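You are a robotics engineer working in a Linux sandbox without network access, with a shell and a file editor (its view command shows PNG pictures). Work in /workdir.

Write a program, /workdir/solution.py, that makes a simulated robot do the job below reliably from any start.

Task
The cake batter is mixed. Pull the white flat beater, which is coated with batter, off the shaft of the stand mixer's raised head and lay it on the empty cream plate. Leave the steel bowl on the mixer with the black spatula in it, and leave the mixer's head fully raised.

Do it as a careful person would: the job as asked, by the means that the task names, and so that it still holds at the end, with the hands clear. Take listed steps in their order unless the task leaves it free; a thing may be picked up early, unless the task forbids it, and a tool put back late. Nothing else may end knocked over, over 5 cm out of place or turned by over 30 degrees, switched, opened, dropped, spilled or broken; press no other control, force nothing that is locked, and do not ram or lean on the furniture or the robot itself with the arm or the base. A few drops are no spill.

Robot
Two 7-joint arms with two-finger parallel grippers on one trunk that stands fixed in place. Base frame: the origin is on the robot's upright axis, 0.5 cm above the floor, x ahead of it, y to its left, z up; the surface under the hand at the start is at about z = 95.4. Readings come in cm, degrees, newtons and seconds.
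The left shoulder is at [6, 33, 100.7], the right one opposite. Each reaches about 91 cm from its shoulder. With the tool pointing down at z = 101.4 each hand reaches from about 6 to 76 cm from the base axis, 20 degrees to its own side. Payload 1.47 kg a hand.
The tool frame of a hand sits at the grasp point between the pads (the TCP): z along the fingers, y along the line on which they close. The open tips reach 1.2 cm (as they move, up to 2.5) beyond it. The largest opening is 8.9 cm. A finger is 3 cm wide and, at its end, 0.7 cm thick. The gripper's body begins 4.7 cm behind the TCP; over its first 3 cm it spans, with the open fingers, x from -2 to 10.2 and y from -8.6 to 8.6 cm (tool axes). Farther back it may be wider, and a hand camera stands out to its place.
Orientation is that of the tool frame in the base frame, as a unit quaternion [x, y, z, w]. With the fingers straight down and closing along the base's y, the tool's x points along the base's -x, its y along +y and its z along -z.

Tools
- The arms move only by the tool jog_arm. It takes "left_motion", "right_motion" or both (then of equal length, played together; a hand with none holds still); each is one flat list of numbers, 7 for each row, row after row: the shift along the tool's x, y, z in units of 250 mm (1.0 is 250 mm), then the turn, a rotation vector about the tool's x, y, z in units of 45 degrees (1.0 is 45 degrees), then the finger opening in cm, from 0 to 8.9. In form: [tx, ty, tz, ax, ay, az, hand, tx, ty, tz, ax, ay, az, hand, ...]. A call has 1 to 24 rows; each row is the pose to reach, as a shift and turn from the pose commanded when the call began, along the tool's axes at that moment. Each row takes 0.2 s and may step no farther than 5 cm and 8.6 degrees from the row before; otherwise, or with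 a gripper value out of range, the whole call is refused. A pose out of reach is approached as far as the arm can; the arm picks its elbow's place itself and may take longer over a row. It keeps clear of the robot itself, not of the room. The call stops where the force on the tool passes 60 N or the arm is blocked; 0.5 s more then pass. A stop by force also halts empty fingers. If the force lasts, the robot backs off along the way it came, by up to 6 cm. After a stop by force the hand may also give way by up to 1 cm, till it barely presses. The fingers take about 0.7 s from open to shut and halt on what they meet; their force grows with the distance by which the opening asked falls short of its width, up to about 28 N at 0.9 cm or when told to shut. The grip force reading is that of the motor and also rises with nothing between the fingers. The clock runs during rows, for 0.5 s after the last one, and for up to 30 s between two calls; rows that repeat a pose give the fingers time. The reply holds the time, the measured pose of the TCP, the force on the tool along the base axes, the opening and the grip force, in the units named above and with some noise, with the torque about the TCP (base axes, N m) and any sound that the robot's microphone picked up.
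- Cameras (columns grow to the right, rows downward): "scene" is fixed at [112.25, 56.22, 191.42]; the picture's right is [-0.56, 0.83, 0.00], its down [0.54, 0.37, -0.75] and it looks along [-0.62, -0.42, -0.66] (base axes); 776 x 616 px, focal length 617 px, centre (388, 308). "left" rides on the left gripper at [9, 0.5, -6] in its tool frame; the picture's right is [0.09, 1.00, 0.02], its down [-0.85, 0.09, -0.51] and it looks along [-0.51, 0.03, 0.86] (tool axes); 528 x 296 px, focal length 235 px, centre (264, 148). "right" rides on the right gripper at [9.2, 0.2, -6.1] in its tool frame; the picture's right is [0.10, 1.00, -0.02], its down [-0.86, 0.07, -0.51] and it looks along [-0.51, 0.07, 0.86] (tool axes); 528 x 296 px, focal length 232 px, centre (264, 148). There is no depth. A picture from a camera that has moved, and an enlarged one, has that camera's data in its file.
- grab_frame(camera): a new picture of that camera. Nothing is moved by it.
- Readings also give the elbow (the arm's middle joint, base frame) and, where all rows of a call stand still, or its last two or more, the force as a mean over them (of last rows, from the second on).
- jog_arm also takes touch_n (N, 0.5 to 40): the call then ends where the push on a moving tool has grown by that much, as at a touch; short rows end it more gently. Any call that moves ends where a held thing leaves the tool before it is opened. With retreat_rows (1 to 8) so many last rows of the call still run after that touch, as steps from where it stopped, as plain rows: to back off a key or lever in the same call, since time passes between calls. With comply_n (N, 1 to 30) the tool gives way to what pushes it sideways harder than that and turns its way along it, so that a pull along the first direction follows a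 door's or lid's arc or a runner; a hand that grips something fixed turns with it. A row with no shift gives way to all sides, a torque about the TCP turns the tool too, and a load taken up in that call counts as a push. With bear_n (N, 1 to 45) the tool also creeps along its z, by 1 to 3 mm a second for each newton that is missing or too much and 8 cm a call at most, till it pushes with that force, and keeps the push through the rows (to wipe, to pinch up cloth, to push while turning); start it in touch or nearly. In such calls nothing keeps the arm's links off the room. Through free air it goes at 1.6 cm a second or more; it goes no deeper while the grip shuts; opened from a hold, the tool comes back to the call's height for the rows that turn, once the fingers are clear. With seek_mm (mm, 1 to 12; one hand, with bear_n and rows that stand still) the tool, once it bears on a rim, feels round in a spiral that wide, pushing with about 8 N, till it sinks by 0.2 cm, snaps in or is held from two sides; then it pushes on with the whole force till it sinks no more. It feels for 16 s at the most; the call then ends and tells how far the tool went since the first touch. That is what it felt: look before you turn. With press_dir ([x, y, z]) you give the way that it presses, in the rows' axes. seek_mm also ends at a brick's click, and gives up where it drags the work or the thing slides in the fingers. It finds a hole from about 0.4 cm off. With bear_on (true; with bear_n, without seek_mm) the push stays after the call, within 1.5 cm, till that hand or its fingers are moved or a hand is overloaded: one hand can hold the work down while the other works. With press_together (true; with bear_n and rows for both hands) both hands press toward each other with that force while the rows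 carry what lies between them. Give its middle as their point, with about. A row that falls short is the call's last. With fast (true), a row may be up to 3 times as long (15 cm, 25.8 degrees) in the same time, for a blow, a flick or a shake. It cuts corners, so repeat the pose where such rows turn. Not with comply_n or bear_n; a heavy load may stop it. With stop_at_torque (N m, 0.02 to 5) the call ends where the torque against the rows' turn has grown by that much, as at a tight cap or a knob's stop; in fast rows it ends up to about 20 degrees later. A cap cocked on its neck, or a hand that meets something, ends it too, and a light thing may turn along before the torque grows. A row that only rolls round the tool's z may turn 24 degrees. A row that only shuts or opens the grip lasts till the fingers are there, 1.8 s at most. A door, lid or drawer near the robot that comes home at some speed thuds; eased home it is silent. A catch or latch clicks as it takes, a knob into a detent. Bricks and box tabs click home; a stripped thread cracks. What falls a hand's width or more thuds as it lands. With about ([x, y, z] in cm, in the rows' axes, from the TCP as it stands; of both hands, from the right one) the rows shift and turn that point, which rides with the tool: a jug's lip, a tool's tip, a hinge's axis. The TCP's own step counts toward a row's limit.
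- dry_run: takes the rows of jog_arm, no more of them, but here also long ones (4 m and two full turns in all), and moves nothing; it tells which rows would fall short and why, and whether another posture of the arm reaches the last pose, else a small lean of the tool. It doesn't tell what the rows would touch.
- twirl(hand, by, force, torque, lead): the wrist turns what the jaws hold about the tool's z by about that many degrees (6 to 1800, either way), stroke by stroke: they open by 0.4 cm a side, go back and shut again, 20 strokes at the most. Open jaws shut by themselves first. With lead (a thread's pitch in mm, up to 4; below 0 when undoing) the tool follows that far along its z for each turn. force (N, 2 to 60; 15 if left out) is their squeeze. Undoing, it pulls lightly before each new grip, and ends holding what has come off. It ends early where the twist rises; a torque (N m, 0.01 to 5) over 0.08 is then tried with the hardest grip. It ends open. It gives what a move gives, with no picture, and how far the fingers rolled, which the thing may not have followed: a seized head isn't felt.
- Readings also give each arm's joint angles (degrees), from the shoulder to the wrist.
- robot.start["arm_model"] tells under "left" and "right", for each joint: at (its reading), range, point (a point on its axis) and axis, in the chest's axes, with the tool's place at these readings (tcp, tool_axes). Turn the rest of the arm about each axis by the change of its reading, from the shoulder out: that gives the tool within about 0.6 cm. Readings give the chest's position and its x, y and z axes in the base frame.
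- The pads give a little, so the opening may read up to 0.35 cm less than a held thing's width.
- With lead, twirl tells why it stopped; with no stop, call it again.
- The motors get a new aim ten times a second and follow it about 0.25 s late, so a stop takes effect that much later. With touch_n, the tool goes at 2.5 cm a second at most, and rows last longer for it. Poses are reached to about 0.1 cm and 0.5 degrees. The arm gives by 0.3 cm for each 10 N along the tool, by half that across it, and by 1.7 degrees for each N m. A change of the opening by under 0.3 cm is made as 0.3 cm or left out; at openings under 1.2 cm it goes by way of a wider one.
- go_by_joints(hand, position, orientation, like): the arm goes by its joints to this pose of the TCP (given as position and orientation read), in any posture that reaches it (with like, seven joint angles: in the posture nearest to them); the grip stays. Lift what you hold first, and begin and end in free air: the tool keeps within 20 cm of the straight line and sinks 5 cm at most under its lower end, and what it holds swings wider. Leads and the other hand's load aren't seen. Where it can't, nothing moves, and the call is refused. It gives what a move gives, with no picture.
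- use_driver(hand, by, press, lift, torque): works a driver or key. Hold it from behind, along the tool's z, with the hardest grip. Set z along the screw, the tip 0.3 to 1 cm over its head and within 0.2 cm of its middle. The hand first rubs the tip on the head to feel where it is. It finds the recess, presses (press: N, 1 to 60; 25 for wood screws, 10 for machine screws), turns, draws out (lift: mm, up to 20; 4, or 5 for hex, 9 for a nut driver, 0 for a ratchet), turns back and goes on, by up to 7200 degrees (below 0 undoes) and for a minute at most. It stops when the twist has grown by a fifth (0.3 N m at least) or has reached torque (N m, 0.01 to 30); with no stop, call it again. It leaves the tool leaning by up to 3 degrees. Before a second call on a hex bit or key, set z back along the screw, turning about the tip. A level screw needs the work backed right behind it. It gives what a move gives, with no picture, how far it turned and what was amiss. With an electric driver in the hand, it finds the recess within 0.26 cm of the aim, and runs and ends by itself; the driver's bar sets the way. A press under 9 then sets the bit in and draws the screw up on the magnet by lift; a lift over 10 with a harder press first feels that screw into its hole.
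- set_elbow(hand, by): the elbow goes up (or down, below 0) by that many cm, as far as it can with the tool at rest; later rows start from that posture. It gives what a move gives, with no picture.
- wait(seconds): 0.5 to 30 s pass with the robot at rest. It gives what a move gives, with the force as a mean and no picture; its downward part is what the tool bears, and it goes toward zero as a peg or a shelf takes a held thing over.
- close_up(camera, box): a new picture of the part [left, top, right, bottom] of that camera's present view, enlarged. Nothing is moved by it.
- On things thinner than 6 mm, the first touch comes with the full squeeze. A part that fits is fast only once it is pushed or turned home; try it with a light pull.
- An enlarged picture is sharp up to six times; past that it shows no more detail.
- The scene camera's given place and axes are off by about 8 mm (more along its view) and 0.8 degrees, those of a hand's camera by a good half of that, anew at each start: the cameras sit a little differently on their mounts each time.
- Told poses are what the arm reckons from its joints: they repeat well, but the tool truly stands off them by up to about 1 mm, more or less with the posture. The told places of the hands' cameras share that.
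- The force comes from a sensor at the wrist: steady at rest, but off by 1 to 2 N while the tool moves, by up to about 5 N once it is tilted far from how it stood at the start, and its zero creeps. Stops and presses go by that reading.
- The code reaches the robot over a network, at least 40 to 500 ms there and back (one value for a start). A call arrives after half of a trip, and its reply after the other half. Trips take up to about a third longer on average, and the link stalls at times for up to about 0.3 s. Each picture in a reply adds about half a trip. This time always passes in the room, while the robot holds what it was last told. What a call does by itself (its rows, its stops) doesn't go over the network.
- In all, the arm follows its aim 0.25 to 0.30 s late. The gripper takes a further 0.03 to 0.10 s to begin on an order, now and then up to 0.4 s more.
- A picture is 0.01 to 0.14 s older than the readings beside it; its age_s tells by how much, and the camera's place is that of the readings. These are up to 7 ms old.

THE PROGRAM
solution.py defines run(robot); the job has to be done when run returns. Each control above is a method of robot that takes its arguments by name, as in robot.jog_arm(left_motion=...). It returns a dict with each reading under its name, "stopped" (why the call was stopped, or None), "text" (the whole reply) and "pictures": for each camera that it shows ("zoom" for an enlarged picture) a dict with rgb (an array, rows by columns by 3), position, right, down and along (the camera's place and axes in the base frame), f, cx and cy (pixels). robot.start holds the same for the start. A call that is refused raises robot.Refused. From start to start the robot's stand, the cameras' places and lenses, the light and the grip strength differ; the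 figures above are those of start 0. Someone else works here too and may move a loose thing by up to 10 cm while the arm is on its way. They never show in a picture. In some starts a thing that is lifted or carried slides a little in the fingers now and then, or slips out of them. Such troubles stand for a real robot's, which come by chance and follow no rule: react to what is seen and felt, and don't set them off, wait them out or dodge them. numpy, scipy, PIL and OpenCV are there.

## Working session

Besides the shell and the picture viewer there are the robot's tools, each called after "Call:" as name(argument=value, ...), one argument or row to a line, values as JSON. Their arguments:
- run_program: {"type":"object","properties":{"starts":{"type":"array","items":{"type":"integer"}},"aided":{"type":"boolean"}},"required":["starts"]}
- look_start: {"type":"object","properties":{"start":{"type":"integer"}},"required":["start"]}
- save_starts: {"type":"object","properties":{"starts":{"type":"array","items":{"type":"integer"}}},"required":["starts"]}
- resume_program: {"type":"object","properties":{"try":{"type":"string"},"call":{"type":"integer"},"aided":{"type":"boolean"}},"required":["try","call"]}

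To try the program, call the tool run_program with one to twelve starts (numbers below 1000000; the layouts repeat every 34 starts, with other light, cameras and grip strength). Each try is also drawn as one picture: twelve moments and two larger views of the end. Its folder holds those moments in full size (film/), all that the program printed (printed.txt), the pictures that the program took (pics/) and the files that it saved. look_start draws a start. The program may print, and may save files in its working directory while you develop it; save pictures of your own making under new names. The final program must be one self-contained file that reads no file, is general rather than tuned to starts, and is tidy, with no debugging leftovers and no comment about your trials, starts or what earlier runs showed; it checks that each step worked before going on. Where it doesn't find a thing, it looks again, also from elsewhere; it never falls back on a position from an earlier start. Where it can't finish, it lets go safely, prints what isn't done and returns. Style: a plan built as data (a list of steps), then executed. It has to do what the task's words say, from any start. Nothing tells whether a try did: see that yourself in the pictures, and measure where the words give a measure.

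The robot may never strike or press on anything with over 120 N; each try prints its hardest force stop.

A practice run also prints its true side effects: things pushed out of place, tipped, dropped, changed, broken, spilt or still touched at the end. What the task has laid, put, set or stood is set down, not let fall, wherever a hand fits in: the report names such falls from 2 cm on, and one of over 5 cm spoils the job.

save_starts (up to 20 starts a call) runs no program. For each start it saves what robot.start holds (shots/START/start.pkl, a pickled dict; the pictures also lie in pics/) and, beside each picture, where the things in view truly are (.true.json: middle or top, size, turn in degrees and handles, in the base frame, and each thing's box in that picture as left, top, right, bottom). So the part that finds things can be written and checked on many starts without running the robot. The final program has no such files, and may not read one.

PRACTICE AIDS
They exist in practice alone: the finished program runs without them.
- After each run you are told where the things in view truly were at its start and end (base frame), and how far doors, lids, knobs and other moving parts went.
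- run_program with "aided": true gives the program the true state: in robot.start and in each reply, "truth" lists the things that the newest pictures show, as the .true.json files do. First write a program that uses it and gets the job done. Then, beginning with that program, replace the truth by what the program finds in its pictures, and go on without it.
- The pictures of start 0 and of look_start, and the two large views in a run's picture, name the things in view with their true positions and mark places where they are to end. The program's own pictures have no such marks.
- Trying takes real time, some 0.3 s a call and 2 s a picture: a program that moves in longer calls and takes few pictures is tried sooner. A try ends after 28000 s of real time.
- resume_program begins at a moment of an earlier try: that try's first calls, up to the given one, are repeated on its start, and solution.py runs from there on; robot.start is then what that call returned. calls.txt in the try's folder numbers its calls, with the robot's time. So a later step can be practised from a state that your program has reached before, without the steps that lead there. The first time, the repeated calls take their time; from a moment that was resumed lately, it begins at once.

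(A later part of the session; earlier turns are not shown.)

Call:
run_program(
  starts=[6802,6836,6870,6904,6938,6867,6901,3463,290,6821],
  aided=true,
)

```text
start 6802: the program ran to its end; ended at 195 s after 121 calls; force stops 0; side effects: none; picture: runs/069_start6802/film.png
truly, at the start (base frame, cm): flat beater middle [76.1, 27.4, 126.0], turned 50.0 degrees; cream side plate middle [80.6, -9.0, 98.3], turned 51.0 degrees; vanilla bottle cap middle [54.9, -62.6, 114.7], turned 176.0 degrees; vanilla bottle middle [54.9, -62.6, 105.6], turned 176.0 degrees; wire whisk middle [69.9, -31.2, 99.0], turned 69.0 degrees
truly, at the end (base frame, cm): flat beater middle [80.7, -9.3, 98.6], turned -78.0 degrees; cream side plate middle [80.6, -9.0, 98.3], turned 50.0 degrees; rubber spatula middle [73.4, 19.6, 113.5], turned -109.0 degrees; plastic chopping board middle [72.7, -14.5, 96.7], turned 85.0 degrees; vanilla bottle cap middle [54.9, -62.6, 114.7], turned 176.0 degrees; steel mixing bowl middle [76.1, 26.0, 108.6], turned 84.0 degrees; beater shaft middle [75.9, 34.3, 130.5], turned to -1.6 degrees (shut 0.0, open 360.0); wire whisk middle [69.9, -31.2, 99.0], turned 69.0 degrees; mixer gear hub middle [75.9, 35.3, 133.0], turned to -0.7 degrees (shut 0.0, open 360.0); vanilla bottle middle [54.9, -62.6, 105.6], turned 176.0 degrees
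truly, parts that move: mixer gear hub turns from 0 (shut) to 360 (open) degrees: 0 at the start, -0.9 to 0 on the way, -0.7 at the end; beater shaft turns from 0 (shut) to 360 (open) degrees: 0 at the start, -2.2 to 0 on the way, -1.6 at the end; mixer head turns from 0 (shut) to 57 (open) degrees: 57 at the start, 56.7 to 57 on the way, 57 at the end; mixer speed dial turns from 0 (shut) to 180 (open) degrees: 0 at the start, 0 to 0 on the way, 0 at the end
done: the beater lies on the plate

start 6836: the program ran to its end; ended at 184 s after 113 calls; force stops 0; side effects: none; picture: runs/069_start6836/film.png
truly, at the start (base frame, cm): flat beater middle [76.1, 27.4, 126.0], turned 50.0 degrees; cream side plate middle [80.6, -9.0, 98.3], turned 51.0 degrees; vanilla bottle cap middle [54.9, -62.6, 114.7], turned 176.0 degrees; vanilla bottle middle [54.9, -62.6, 105.6], turned 176.0 degrees; wire whisk middle [66.1, -33.9, 98.8], turned 114.0 degrees
truly, at the end (base frame, cm): flat beater middle [80.4, -9.0, 98.6], turned -62.0 degrees; cream side plate middle [80.4, -9.0, 98.3], turned 47.0 degrees; rubber spatula middle [73.4, 19.6, 113.5], turned -109.0 degrees; plastic chopping board middle [72.7, -14.5, 96.7], turned 85.0 degrees; steel mixing bowl middle [76.1, 26.0, 108.6], turned 84.0 degrees; vanilla bottle cap middle [54.9, -62.6, 114.7], turned 176.0 degrees; beater shaft middle [76.0, 34.3, 130.5], turned to -5.2 degrees (shut 0.0, open 360.0); vanilla bottle middle [54.9, -62.6, 105.6], turned 176.0 degrees; mixer gear hub middle [75.9, 35.3, 133.0], turned to -2.2 degrees (shut 0.0, open 360.0); wire whisk middle [66.1, -33.9, 98.8], turned 114.0 degrees; stand mixer middle [75.8, 35.8, 108.3], turned 92.0 degrees
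truly, parts that move: mixer gear hub turns from 0 (shut) to 360 (open) degrees: 0 at the start, -2.3 to 0.1 on the way, -2.2 at the end; beater shaft turns from 0 (shut) to 360 (open) degrees: 0 at the start, -5.5 to 0.2 on the way, -5.2 at the end; mixer head turns from 0 (shut) to 57 (open) degrees: 57 at the start, 56.8 to 57 on the way, 57 at the end
done: the beater lies on the plate

start 6870: the program ran to its end; ended at 198 s after 128 calls; force stops 0; side effects: none; picture: runs/069_start6870/film.png
truly, at the start (base frame, cm): flat beater middle [76.1, 27.4, 126.0], turned 50.0 degrees; cream side plate middle [80.6, -9.0, 98.3], turned 51.0 degrees; vanilla bottle cap middle [54.9, -62.6, 114.7], turned 176.0 degrees; vanilla bottle middle [54.9, -62.6, 105.6], turned 176.0 degrees; wire whisk middle [66.1, -33.9, 98.8], turned 114.0 degrees
truly, at the end (base frame, cm): flat beater middle [80.7, -9.3, 98.6], turned -58.0 degrees; cream side plate middle [80.5, -9.1, 98.3], turned 48.0 degrees; rubber spatula middle [73.4, 19.6, 113.5], turned -109.0 degrees; plastic chopping board middle [72.7, -14.5, 96.7], turned 85.0 degrees; steel mixing bowl middle [76.1, 26.0, 108.6], turned 84.0 degrees; wire whisk middle [66.1, -33.9, 98.8], turned 114.0 degrees; beater shaft middle [75.9, 34.3, 130.5], turned to 0.0 degrees (shut 0.0, open 360.0); mixer gear hub middle [75.9, 35.3, 133.0], turned to 0.0 degrees (shut 0.0, open 360.0); vanilla bottle middle [54.9, -62.6, 105.6], turned 176.0 degrees
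truly, parts that move: mixer gear hub turns from 0 (shut) to 360 (open) degrees: 0 at the start, -0.4 to 0.1 on the way, 0 at the end; beater shaft turns from 0 (shut) to 360 (open) degrees: 0 at the start, -1 to 0.4 on the way, 0 at the end; mixer head turns from 0 (shut) to 57 (open) degrees: 57 at the start, 56.7 to 57 on the way, 57 at the end; mixer speed dial turns from 0 (shut) to 180 (open) degrees: 0 at the start, 0 to 0 on the way, 0 at the end
done: the beater lies on the plate

start 6904: the program ran to its end; ended at 164 s after 120 calls; force stops 0; side effects: none; picture: runs/069_start6904/film.png
truly, at the start (base frame, cm): flat beater middle [76.1, 27.4, 126.0], turned 50.0 degrees; cream side plate middle [80.6, -9.0, 98.3], turned 51.0 degrees; vanilla bottle middle [54.9, -62.6, 105.6], turned 176.0 degrees; wire whisk middle [66.1, -33.9, 98.8], turned 114.0 degrees
truly, at the end (base frame, cm): flat beater middle [80.6, -9.7, 98.8], turned -74.0 degrees; cream side plate middle [80.5, -9.0, 98.3], turned 50.0 degrees; rubber spatula middle [73.4, 19.6, 113.5], turned -109.0 degrees; plastic chopping board middle [72.7, -14.5, 96.7], turned 85.0 degrees; steel mixing bowl middle [76.1, 26.0, 108.6], turned 84.0 degrees; beater shaft middle [75.9, 34.3, 130.5], turned to 2.8 degrees (shut 0.0, open 360.0); mixer gear hub middle [75.9, 35.3, 133.0], turned to 1.2 degrees (shut 0.0, open 360.0); wire whisk middle [66.1, -33.9, 98.8], turned 114.0 degrees; stand mixer middle [75.8, 35.8, 108.3], turned 92.0 degrees; vanilla bottle middle [54.9, -62.6, 105.6], turned 176.0 degrees
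truly, parts that move: mixer gear hub turns from 0 (shut) to 360 (open) degrees: 0 at the start, -0.1 to 1.2 on the way, 1.2 at the end; beater shaft turns from 0 (shut) to 360 (open) degrees: 0 at the start, -0.2 to 2.8 on the way, 2.8 at the end; mixer head turns from 0 (shut) to 57 (open) degrees: 57 at the start, 56.8 to 57 on the way, 57 at the end
done: the beater lies on the plate

start 6938: the program ran to its end; ended at 183 s after 127 calls; force stops 0; side effects: none; picture: runs/069_start6938/film.png
truly, at the start (base frame, cm): flat beater middle [76.1, 27.4, 126.0], turned 50.0 degrees; cream side plate middle [80.6, -9.0, 98.3], turned 51.0 degrees; vanilla bottle cap middle [54.9, -62.6, 114.7], turned 176.0 degrees; vanilla bottle middle [54.9, -62.6, 105.6], turned 176.0 degrees; wire whisk middle [69.9, -31.2, 99.0], turned 69.0 degrees
truly, at the end (base frame, cm): flat beater middle [80.7, -9.3, 98.6], turned -75.0 degrees; cream side plate middle [80.5, -9.0, 98.3], turned 49.0 degrees; rubber spatula middle [73.4, 19.6, 113.5], turned -109.0 degrees; plastic chopping board middle [72.7, -14.5, 96.7], turned 85.0 degrees; wire whisk middle [69.9, -31.2, 99.0], turned 69.0 degrees; steel mixing bowl middle [76.1, 26.0, 108.6], turned 84.0 degrees; beater shaft middle [75.9, 34.3, 130.5], turned to 0.4 degrees (shut 0.0, open 360.0); mixer gear hub middle [75.9, 35.3, 133.0], turned to 0.2 degrees (shut 0.0, open 360.0)
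truly, parts that move: mixer gear hub turns from 0 (shut) to 360 (open) degrees: 0 at the start, -0.6 to 0.8 on the way, 0.2 at the end; beater shaft turns from 0 (shut) to 360 (open) degrees: 0 at the start, -1.4 to 1.8 on the way, 0.4 at the end; mixer head turns from 0 (shut) to 57 (open) degrees: 57 at the start, 56.8 to 57 on the way, 57 at the end; mixer speed dial turns from 0 (shut) to 180 (open) degrees: 0 at the start, 0 to 0 on the way, 0 at the end
done: the beater lies on the plate

start 6867: the program ran to its end; ended at 172 s after 126 calls; force stops 0; side effects: none; picture: runs/069_start6867/film.png
truly, at the start (base frame, cm): flat beater middle [67.6, 20.9, 128.6], turned 50.0 degrees; cream side plate middle [73.4, -15.2, 100.3], turned 12.0 degrees; mixer head middle [67.0, 39.9, 132.0], turned to 57.0 degrees (shut 0.0, open 57.0); mixer gear hub middle [67.4, 28.9, 135.7], turned to -0.0 degrees (shut 0.0, open 360.0); striped dish cloth middle [52.7, 53.8, 98.4], its own corners [[59.4, 45.3, 98.2], [59.6, 45.9, 98.3], [59.3, 46.0, 98.5], [58.7, 45.6, 98.7]], 26% lying open; rubber spatula middle [64.9, 12.8, 115.8], turned -109.0 degrees; wire whisk middle [63.2, -41.7, 100.8], turned 75.0 degrees; stand mixer middle [67.3, 29.4, 110.5], turned 92.0 degrees; steel mixing bowl middle [67.7, 19.4, 110.9], turned 84.0 degrees; plastic chopping board middle [64.4, -21.9, 98.7], turned 85.0 degrees; vanilla bottle cap middle [55.5, -67.5, 117.0], turned 149.0 degrees; mixer speed dial middle [74.6, 41.0, 133.8], turned to -0.0 degrees (shut 0.0, open 180.0); vanilla bottle middle [55.5, -67.5, 107.7], turned 149.0 degrees
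truly, at the end (base frame, cm): flat beater middle [73.5, -15.6, 100.6], turned -75.0 degrees; cream side plate middle [73.3, -15.2, 100.3], turned 10.0 degrees; rubber spatula middle [64.9, 12.8, 115.8], turned -109.0 degrees; vanilla bottle cap middle [55.5, -67.5, 117.0], turned 149.0 degrees; plastic chopping board middle [64.4, -21.9, 98.7], turned 85.0 degrees; steel mixing bowl middle [67.7, 19.4, 110.9], turned 84.0 degrees; wire whisk middle [63.2, -41.7, 100.8], turned 75.0 degrees; beater shaft middle [67.4, 27.9, 133.1], turned to 2.8 degrees (shut 0.0, open 360.0); mixer gear hub middle [67.4, 28.9, 135.7], turned to 1.2 degrees (shut 0.0, open 360.0); vanilla bottle middle [55.5, -67.5, 107.7], turned 149.0 degrees
truly, parts that move: mixer head turns from 0 (shut) to 57 (open) degrees: 57 at the start, 56.8 to 57 on the way, 57 at the end; mixer gear hub turns from 0 (shut) to 360 (open) degrees: -0 at the start, -0 to 1.2 on the way, 1.2 at the end; mixer speed dial turns from 0 (shut) to 180 (open) degrees: -0 at the start, -0 to -0 on the way, 0 at the end; beater shaft turns from 0 (shut) to 360 (open) degrees: -0 at the start, -0 to 2.8 on the way, 2.8 at the end
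done: the beater lies on the plate

start 6901: the program ran to its end; ended at 150 s after 116 calls; force stops 0; side effects: none; picture: runs/069_start6901/film.png
truly, at the start (base frame, cm): flat beater middle [67.6, 20.9, 128.6], turned 50.0 degrees; cream side plate middle [73.4, -15.2, 100.3], turned 12.0 degrees; mixer head middle [67.0, 39.9, 132.0], turned to 57.0 degrees (shut 0.0, open 57.0); beater shaft middle [67.4, 27.9, 133.1], turned to -0.0 degrees (shut 0.0, open 360.0); mixer gear hub middle [67.4, 28.9, 135.7], turned to -0.0 degrees (shut 0.0, open 360.0); striped dish cloth middle [52.7, 53.8, 98.4], its own corners [[59.4, 45.3, 98.2], [59.6, 45.9, 98.3], [59.3, 46.0, 98.5], [58.7, 45.6, 98.7]], 26% lying open; rubber spatula middle [64.9, 12.8, 115.8], turned -109.0 degrees; wire whisk middle [63.2, -41.7, 100.8], turned 75.0 degrees; stand mixer middle [67.3, 29.4, 110.5], turned 92.0 degrees; steel mixing bowl middle [67.7, 19.4, 110.9], turned 84.0 degrees; plastic chopping board middle [64.4, -21.9, 98.7], turned 85.0 degrees; vanilla bottle middle [55.5, -67.5, 107.7], turned 149.0 degrees
truly, at the end (base frame, cm): flat beater middle [73.6, -15.3, 100.6], turned -57.0 degrees; cream side plate middle [73.3, -15.1, 100.3], turned 11.0 degrees; rubber spatula middle [64.9, 12.8, 115.8], turned -109.0 degrees; steel mixing bowl middle [67.7, 19.4, 110.9], turned 84.0 degrees; beater shaft middle [67.3, 27.8, 133.1], turned to 7.8 degrees (shut 0.0, open 360.0); plastic chopping board middle [64.4, -21.9, 98.7], turned 85.0 degrees; mixer gear hub middle [67.4, 28.9, 135.7], turned to 3.2 degrees (shut 0.0, open 360.0); wire whisk middle [63.2, -41.7, 100.8], turned 75.0 degrees
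truly, parts that move: mixer head turns from 0 (shut) to 57 (open) degrees: 57 at the start, 56.8 to 57 on the way, 57 at the end; beater shaft turns from 0 (shut) to 360 (open) degrees: -0 at the start, -0 to 7.8 on the way, 7.8 at the end; mixer gear hub turns from 0 (shut) to 360 (open) degrees: -0 at the start, -0 to 3.2 on the way, 3.2 at the end
done: the beater lies on the plate

start 3463: the program ran to its end; ended at 241 s after 145 calls; force stops 0; side effects: shell plate was pushed out of place; picture: runs/069_start3463/film.png
truly, at the start (base frame, cm): flat beater middle [65.5, 19.9, 128.2], turned 63.0 degrees; cream side plate middle [79.9, -17.9, 100.2], turned -85.0 degrees; mixer head middle [60.7, 38.3, 131.6], turned to 57.0 degrees (shut 0.0, open 57.0); striped dish cloth middle [43.9, 48.6, 98.2], its own corners [[52.2, 41.8, 98.0], [52.2, 42.5, 98.2], [51.9, 42.5, 98.4], [51.5, 42.0, 98.6]], 26% lying open; beater shaft middle [63.7, 26.7, 132.8], turned to -0.0 degrees (shut 0.0, open 360.0); mixer gear hub middle [63.5, 27.7, 135.3], turned to -0.0 degrees (shut 0.0, open 360.0); stand mixer middle [63.3, 28.2, 110.3], turned 104.0 degrees; ring biscuit middle [52.3, 62.6, 115.8], turned 61.0 degrees; ring biscuit middle [56.8, 59.8, 115.2], turned -138.0 degrees; ring biscuit middle [53.2, 61.9, 112.0], turned -108.0 degrees; mixer speed dial middle [67.9, 40.9, 133.4], turned to 0.0 degrees (shut 0.0, open 180.0); ring biscuit middle [48.4, 65.7, 112.6], turned -134.0 degrees; ring biscuit middle [54.4, 63.3, 114.5], turned 126.0 degrees; ring biscuit middle [56.9, 62.5, 116.0], turned 98.0 degrees; steel mixing bowl middle [65.8, 18.5, 110.6], turned 96.0 degrees; rubber spatula middle [64.6, 11.5, 115.6], turned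 -96.0 degrees
truly, at the end (base frame, cm): flat beater middle [95.2, -16.3, 99.0], turned -6.0 degrees; cream side plate middle [112.4, -17.3, 99.0], turned -51.0 degrees; plastic chopping board middle [71.7, -22.2, 98.5], turned 98.0 degrees; mixer gear hub middle [63.5, 27.7, 135.3], turned to 2.8 degrees (shut 0.0, open 360.0); beater shaft middle [63.6, 26.7, 132.8], turned to 6.8 degrees (shut 0.0, open 360.0); mixer head middle [60.7, 38.3, 131.6], turned to 57.0 degrees (shut 0.0, open 57.0); wire whisk middle [72.3, -43.7, 100.8], turned 64.0 degrees; mixer speed dial middle [67.9, 40.9, 133.4], turned to 0.0 degrees (shut 0.0, open 180.0); glass mixing bowl middle [93.2, -60.2, 103.3], turned 105.0 degrees; rubber spatula middle [64.6, 11.6, 115.5], turned -96.0 degrees
truly, parts that move: mixer head turns from 0 (shut) to 57 (open) degrees: 57 at the start, 57 to 57 on the way, 57 at the end; beater shaft turns from 0 (shut) to 360 (open) degrees: -0 at the start, -0 to 12.7 on the way, 6.8 at the end; mixer gear hub turns from 0 (shut) to 360 (open) degrees: -0 at the start, -0 to 5.3 on the way, 2.8 at the end; mixer speed dial turns from 0 (shut) to 180 (open) degrees: 0 at the start, 0 to 0 on the way, 0 at the end
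could not line it up: the plate is out of reach
could not carry the beater to the plate: the plate is out of reach
could not carry the beater to the plate: the plate is out of reach
could not carry the beater to the plate: the plate is out of reach
could not carry the beater to the plate: the plate is out of reach
could not carry the beater to the plate: the plate is out of reach
could not carry the beater to the plate: the plate is out of reach
could not carry the beater to the plate: the plate is out of reach
not done: the beater is out of the hand, but was not seen on the plate

start 290: the program ran to its end; ended at 174 s after 134 calls; force stops 0; side effects: none; picture: runs/069_start290/film.png
truly, at the start (base frame, cm): flat beater middle [66.7, 17.6, 126.4], turned 52.0 degrees; cream side plate middle [75.8, -19.1, 98.6], turned 8.0 degrees; mixer head middle [65.5, 36.4, 129.7], turned to 57.0 degrees (shut 0.0, open 57.0); beater shaft middle [66.3, 24.5, 130.9], turned to 0.0 degrees (shut 0.0, open 360.0); mixer gear hub middle [66.2, 25.5, 133.5], turned to 0.0 degrees (shut 0.0, open 360.0); stand mixer middle [66.1, 26.0, 108.5], turned 94.0 degrees; mixer speed dial middle [72.9, 37.7, 131.6], turned to 0.0 degrees (shut 0.0, open 180.0); striped dish cloth middle [50.9, 49.5, 96.6], its own corners [[57.8, 41.4, 96.4], [58.0, 42.1, 96.5], [57.7, 42.1, 96.7], [57.1, 41.7, 96.9]], 26% lying open; rubber spatula middle [64.3, 9.5, 113.8], turned -107.0 degrees; steel mixing bowl middle [66.8, 16.1, 108.9], turned 86.0 degrees; ring biscuit middle [65.9, 58.9, 112.4], turned -149.0 degrees; ring biscuit middle [62.2, 62.2, 113.0], turned 50.0 degrees; ring biscuit middle [63.0, 61.4, 109.4], turned -119.0 degrees; ring biscuit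 middle [59.6, 65.2, 113.6], turned 13.0 degrees; ring biscuit middle [66.5, 61.3, 113.2], turned 88.0 degrees; ring biscuit middle [64.3, 62.5, 111.7], turned 116.0 degrees
truly, at the end (base frame, cm): flat beater middle [75.9, -19.3, 99.0], turned -28.0 degrees; cream side plate middle [75.8, -19.0, 98.6], turned 7.0 degrees; mixer gear hub middle [66.2, 25.5, 133.5], turned to 2.5 degrees (shut 0.0, open 360.0); beater shaft middle [66.2, 24.5, 130.9], turned to 6.1 degrees (shut 0.0, open 360.0); mixer head middle [65.5, 36.4, 129.7], turned to 57.0 degrees (shut 0.0, open 57.0); mixer speed dial middle [72.9, 37.7, 131.6], turned to 0.0 degrees (shut 0.0, open 180.0); wire whisk middle [62.7, -42.6, 99.4], turned 71.0 degrees; plastic chopping board middle [65.0, -24.7, 96.9], turned 87.0 degrees; vanilla bottle cap middle [46.4, -68.5, 114.9], turned 93.0 degrees; rubber spatula middle [64.3, 9.6, 113.7], turned -107.0 degrees
truly, parts that move: mixer head turns from 0 (shut) to 57 (open) degrees: 57 at the start, 57 to 57 on the way, 57 at the end; beater shaft turns from 0 (shut) to 360 (open) degrees: 0 at the start, -0.2 to 6.1 on the way, 6.1 at the end; mixer gear hub turns from 0 (shut) to 360 (open) degrees: 0 at the start, -0.1 to 2.5 on the way, 2.5 at the end; mixer speed dial turns from 0 (shut) to 180 (open) degrees: 0 at the start, 0 to 0 on the way, 0 at the end
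done: the beater lies on the plate

start 6821: the program ran to its end; ended at 231 s after 132 calls; force stops 0; side effects: none; picture: runs/069_start6821/film.png
truly, at the start (base frame, cm): flat beater middle [61.5, 26.0, 128.8], turned 61.0 degrees; cream side plate middle [75.3, -9.0, 100.6], turned 157.0 degrees; mixer head middle [57.3, 44.6, 132.2], turned to 57.0 degrees (shut 0.0, open 57.0); beater shaft middle [60.0, 32.8, 133.4], turned to -0.0 degrees (shut 0.0, open 360.0); mixer gear hub middle [59.7, 33.8, 136.0], turned to -0.0 degrees (shut 0.0, open 360.0); stand mixer middle [59.5, 34.3, 110.7], turned 103.0 degrees; rubber spatula middle [60.4, 17.6, 116.1], turned -98.0 degrees; steel mixing bowl middle [61.9, 24.6, 111.1], turned 95.0 degrees; striped dish cloth middle [40.6, 55.4, 98.6], its own corners [[48.8, 48.4, 98.4], [48.8, 49.1, 98.6], [48.5, 49.1, 98.8], [48.1, 48.6, 99.0]], 26% lying open; mixer speed dial middle [64.5, 47.1, 134.1], turned to 0.0 degrees (shut 0.0, open 180.0); ring biscuit middle [50.0, 68.0, 113.3], turned -110.0 degrees; ring biscuit middle [57.1, 68.0, 113.1], turned -61.0 degrees; plastic chopping board middle [66.6, -16.6, 98.9], turned 96.0 degrees; ring biscuit middle [50.6, 71.8, 109.3], turned -117.0 degrees; ring biscuit middle [53.4, 71.0, 111.1], turned 118.0 degrees
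truly, at the end (base frame, cm): flat beater middle [75.6, -9.0, 100.9], turned -14.0 degrees; cream side plate middle [75.2, -9.0, 100.6], turned 155.0 degrees; mixer gear hub middle [59.7, 33.8, 136.0], turned to 2.1 degrees (shut 0.0, open 360.0); beater shaft middle [59.9, 32.8, 133.4], turned to 5.1 degrees (shut 0.0, open 360.0); mixer head middle [57.3, 44.6, 132.2], turned to 57.0 degrees (shut 0.0, open 57.0); mixer speed dial middle [64.5, 47.1, 134.1], turned to 0.0 degrees (shut 0.0, open 180.0); plastic chopping board middle [66.6, -16.6, 98.9], turned 96.0 degrees; wire whisk middle [71.7, -36.3, 101.2], turned 89.0 degrees; rubber spatula middle [60.4, 17.6, 116.0], turned -98.0 degrees
truly, parts that move: mixer head turns from 0 (shut) to 57 (open) degrees: 57 at the start, 57 to 57 on the way, 57 at the end; beater shaft turns from 0 (shut) to 360 (open) degrees: -0 at the start, -0 to 5.2 on the way, 5.1 at the end; mixer gear hub turns from 0 (shut) to 360 (open) degrees: -0 at the start, -0 to 2.2 on the way, 2.1 at the end; mixer speed dial turns from 0 (shut) to 180 (open) degrees: 0 at the start, 0 to 0 on the way, 0 at the end
done: the beater lies on the plate
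```

```bash
cd /workdir; sed -n '/STEP see how/,/STEP let go/p' runs/069_start3463/dev_log.txt | grep -v "^  cpu" | cut -c1-230 | head -40; ls runs/069_start3463/film
```

```text
STEP see how the beater is held t 119.1
  FIT measure_held [0.4  0.14 0.54] [-0.01 -0.05 -0.01] tilt 0.4 yaw -0.2
  FIT   pitch 7 roll 43 grip at [-0.18 -1.67  0.16]
STEP carry the beater to the plate t 119.1
   . 82 hop right 2 [ 73.  35. -71.  55.  33.  27. 130.] [67.92, 5.09, 143.87] 2.0 IN [5.6 0.  0.6] g [0.6 0.8 0.2]
   . 83 hop right 1 [ 63.  31. -58.  55.  31.  45. 109.] [70.76, 1.43, 134.63] 2.0 IN [5.7 0.1 0.6] g [0.3 0.8 0.5]
   . 84 hop right 4 [ 52.  28. -44.  54.  29.  62.  87.] [69.17, -1.57, 127.65] 2.0 IN [5.7 0.1 0.6] g [0.1 0.7 0.7]
   . 85 hop right 2 [ 42.  24. -31.  53.  27.  79.  65.] [64.5, -4.2, 123.54] 1.96 IN [3.2 0.1 6.2] g [0.  0.5 0.9]
   . 86 hop right 1 [ 31.  21. -18.  53.  25.  97.  44.] [57.66, -6.72, 122.3] 1.96 IN [0.3 0.1 7.2] g [0.1 0.3 0.9]
   . 87 hop right 1 [21. 27.  2. 50.  1. 97. 25.] [60.95, -9.76, 115.98] 1.96 IN [0.3 0.1 7.2] g [-0.1  0.1  1. ]
   . 88 hop right 1 [ 11.  33.  22.  48. -23.  97.   5.] [64.87, -13.74, 113.65] 1.96 IN [ 0.2 -0.1  7.2] g [-0.1 -0.2  1. ]
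  TROUBLE? MOVED cream side plate [79.9, -17.9, 100.2] [83.7, -19.6, 100.2] t 139.8
   . 89 hop right 1 [  2.  39.  42.  45. -47.  97. -14.] [69.4, -18.75, 113.17] 1.96 IN [ 0.2 -0.   7.2] g [-0.  -0.4  0.9]
  TROUBLE? MOVED cream side plate [83.7, -19.6, 100.2] [88.1, -20.9, 100.2] t 141.1
   . 90 hop right 5 [ -8.  45.  62.  43. -71.  97. -33.] [73.93, -25.97, 115.68] 1.96 IN [ 0.2 -0.1  7.2] g [ 0.1 -0.5  0.9]
  TROUBLE? MOVED cream side plate [88.1, -20.9, 100.2] [101.2, -14.8, 99.0] t 143.4
   . 91 hop right 5 [-25.  53.  86.  69. -98.  87. -33.] [77.39, -22.95, 112.27] 1.96 IN [-0.3 -0.1  7.2] g [ 0.2 -0.7  0.7]
STEP line it up t 143.4
  FIT measure_held [0.49 0.   0.42] [-0.19  0.45 -0.23] tilt -1.8 yaw -1.3
  FIT   pitch -93 roll 45 grip at [ 0.04 -1.74  0.14]
  FIT spot_plate [0.38 0.19 0.87] [-1.17  0.47  1.33] s 0.989
  TROUBLE the plate is out of reach
STEP see how the beater is held t 144.6
  FIT measure_held [0.48 0.   0.47] [-0.1   0.35 -0.26] tilt -1.8 yaw -1.5
  FIT   pitch -93 roll 45 grip at [-0.04 -1.64  0.17]
STEP carry the beater to the plate t 144.6
  TROUBLE the plate is out of reach
STEP see how the beater is held t 144.6
  FIT measure_held [0.49 0.   0.44] [-0.14  0.44 -0.11] tilt -1.8 yaw -1.4
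  FIT   pitch -93 roll 45 grip at [-0.01 -1.73  0.02]
STEP carry the beater to the plate t 144.6
  TROUBLE the plate is out of reach
STEP see how the beater is held t 144.6
  FIT measure_held [0.49 0.   0.42] [-0.18  0.4  -0.25] tilt -1.8 yaw -1.3
  FIT   pitch -92 roll 45 grip at [ 0.03 -1.69  0.16]
STEP carry the beater to the plate t 144.6
  TROUBLE the plate is out of reach
STEP see how the beater is held t 144.6
  FIT measure_held [0.49 0.   0.41] [-0.18  0.47 -0.13] tilt -1.8 yaw -1.3
  FIT   pitch -93 roll 45 grip at [ 0.03 -1.76  0.04]
00_0s.png
01_19s.png
02_31s.png
03_45s.png
04_70s.png
05_91s.png
06_116s.png
07_137s.png
08_153s.png
09_176s.png
10_201s.png
11_241s.png
```

View /workdir/runs/069_start3463/film.png

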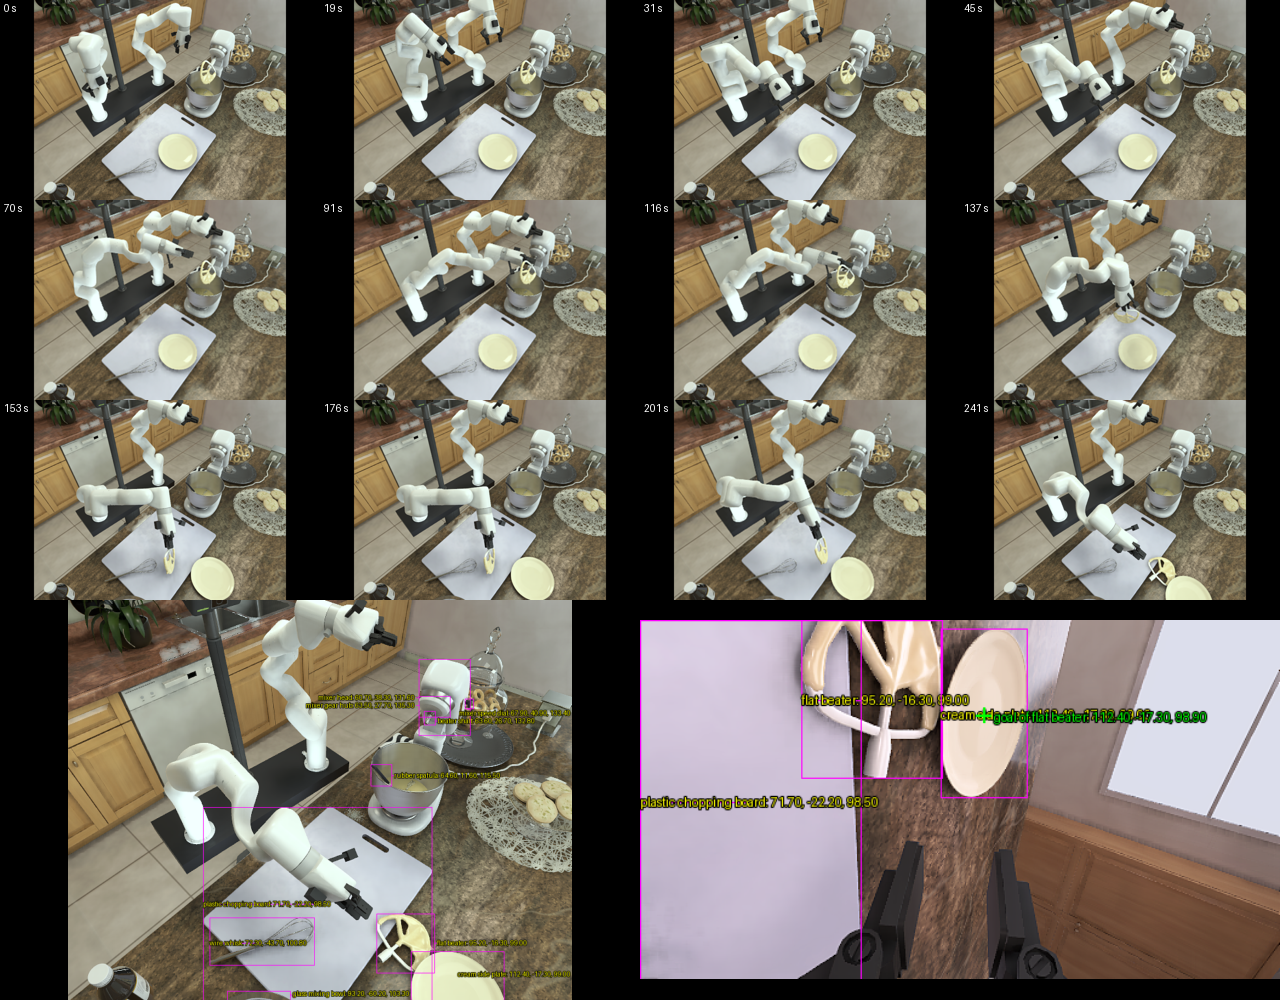

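```bash
cd /workdir; cat dev/carry.py; ls shots | sort -n | tr '\n' ' '; for f in runs/0{39,41,56,69}_*/dev_log.txt; do echo -n "$(echo $f | cut -d/ -f2 | sed 's/_start/:/') $(grep -o 'pitch -\?[0-9]*' $f | head -3 | cut -c7- | tr '\n' ' ')| "; done
```

```text
import os,sys,time; os.environ['OMP_NUM_THREADS']='1'; os.environ['OPENBLAS_NUM_THREADS']='1'
exec(open('/workdir/dev/env.py').read().replace('/workdir/src/','/workdir/'+sys.argv[1]+'/'))
def put(h,q):
    T=h.arm.forward(q[None])[0][0]; R=h.link.readings
    R[h.name+'_joint angles']=q; R[h.name+'_position']=T[:3,3]; R[h.name+'_orientation']=Rotation.from_matrix(T[:3,:3]).as_quat()
LOG=[]
def hop(self,q):
    put(self,q)
    if self.held: LOG.append(self.pose[2,:3]@unit(self.held.middle()-Z))
    return True
Hand.hop=hop; Hand.act=lambda *a,**k:{'stopped':None}
def work(s):
    j,T=truejob(s); out=[s]
    try:
        for hand,y in ((j.right,-18),(j.left,24)): j.face(hand,(62,15,118),[(x,y,134+up) for x in (24,28,20) for up in (0,5)])
        j.overlook(j.right,j.mixer.at(3,-44,-31)); j.choose_grip(); h=j.taker; out.append(h.name[0])
        if h is j.right:
            over=j.reach_nose(j.right.shape(j.grip_postures[:5])); put(j.left,j.left.arm.solve(backed(over,14),j.left.joints[None])[0][0])
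        put(h,j.grip_postures[-1]); h.held=j.beater.moved(np.linalg.inv(j.beater.grasp(*j.grip))); j.link.readings[h.name+'_gripper_width']=2
        if h is j.left: h.held=h.held.swung(5); j.make_way()
        h0=h.held; s0=np.degrees(np.arctan2(-h0.frame[2,1],-h0.frame[0,1])); q=None
        for sw in [s0]+[int(a) for a in sys.argv[2:]]:
            h.held=h0.swung(sw-s0); LOG.clear(); t=time.process_time()
            if q is not None: put(h,q)
            try:
                j.carry(); out.append('| %3.0f up %4.1f hops %2d cpu %4.1f j%s'%(sw,max(LOG),len(LOG),time.process_time()-t,h.joints[3:].round().astype(int) if q is None else ''))
            except Trouble as e: out.append('| %3.0f FAIL %s'%(sw,e))
            if q is None: q=h.joints
    except Trouble as e: out.append('FAIL '+str(e))
    return out
from multiprocessing import Pool
S=eval(os.environ.get("S","list(range(33))+[36,70,104,138,206,3470,3433]"))
MOST_UPTURN=float(os.environ.get("U",globals().get("MOST_UPTURN",0)))
for o in Pool().map(work,S): print(*o)
0 1 2 3 4 5 6 7 8 9 10 11 12 13 14 15 16 17 18 19 20 21 22 23 24 25 26 27 28 29 30 31 32 34 35 36 37 41 44 46 49 52 70 83 104 117 138 204 205 206 207 208 209 210 211 212 213 214 215 216 217 218 219 220 221 222 223 238 239 240 241 242 243 244 245 246 247 248 249 250 251 252 253 254 255 256 257 290 3433 3463 3467 3470 6833 039:204 5 1 | 039:205 6 -5 -4 | 039:207 6 -22 -22 | 039:208 6 5 | 039:209 -3 -3 | 039:210 5 -6 | 039:211 5 0 | 039:212 5 -25 -24 | 039:213 -0 0 | 039:214 6 5 | 039:215 -0 -0 | 039:216 6 6 | 041:273 6 5 | 041:274 -17 -23 | 041:275 6 -18 -17 | 041:277 -0 -0 | 041:279 6 4 | 041:281 -2 -6 | 041:283 5 6 | 041:285 5 -8 -46 | 041:287 5 4 | 041:288 6 -12 -11 | 041:290 7 -60 -57 | 041:291 -0 0 | 056:285 5 -45 -49 | 056:290 7 -60 -60 | 056:3415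 5 -24 -24 | 056:3429 5 6 | 056:3449 5 12 11 | 056:3463 6 -103 -103 | 056:3467 -16 -63 -62 | 056:3470 -23 -97 -98 | 056:3504 -15 -13 | 069:290 6 -60 -60 | 069:3463 7 -93 -93 | 069:6802 -12 -19 | 069:6821 12 -52 -56 | 069:6836 -13 -13 | 069:6867 -16 -19 | 069:6870 -16 -15 | 069:6901 -15 -11 | 069:6904 -19 -23 | 069:6938 -14 -16 | 
```

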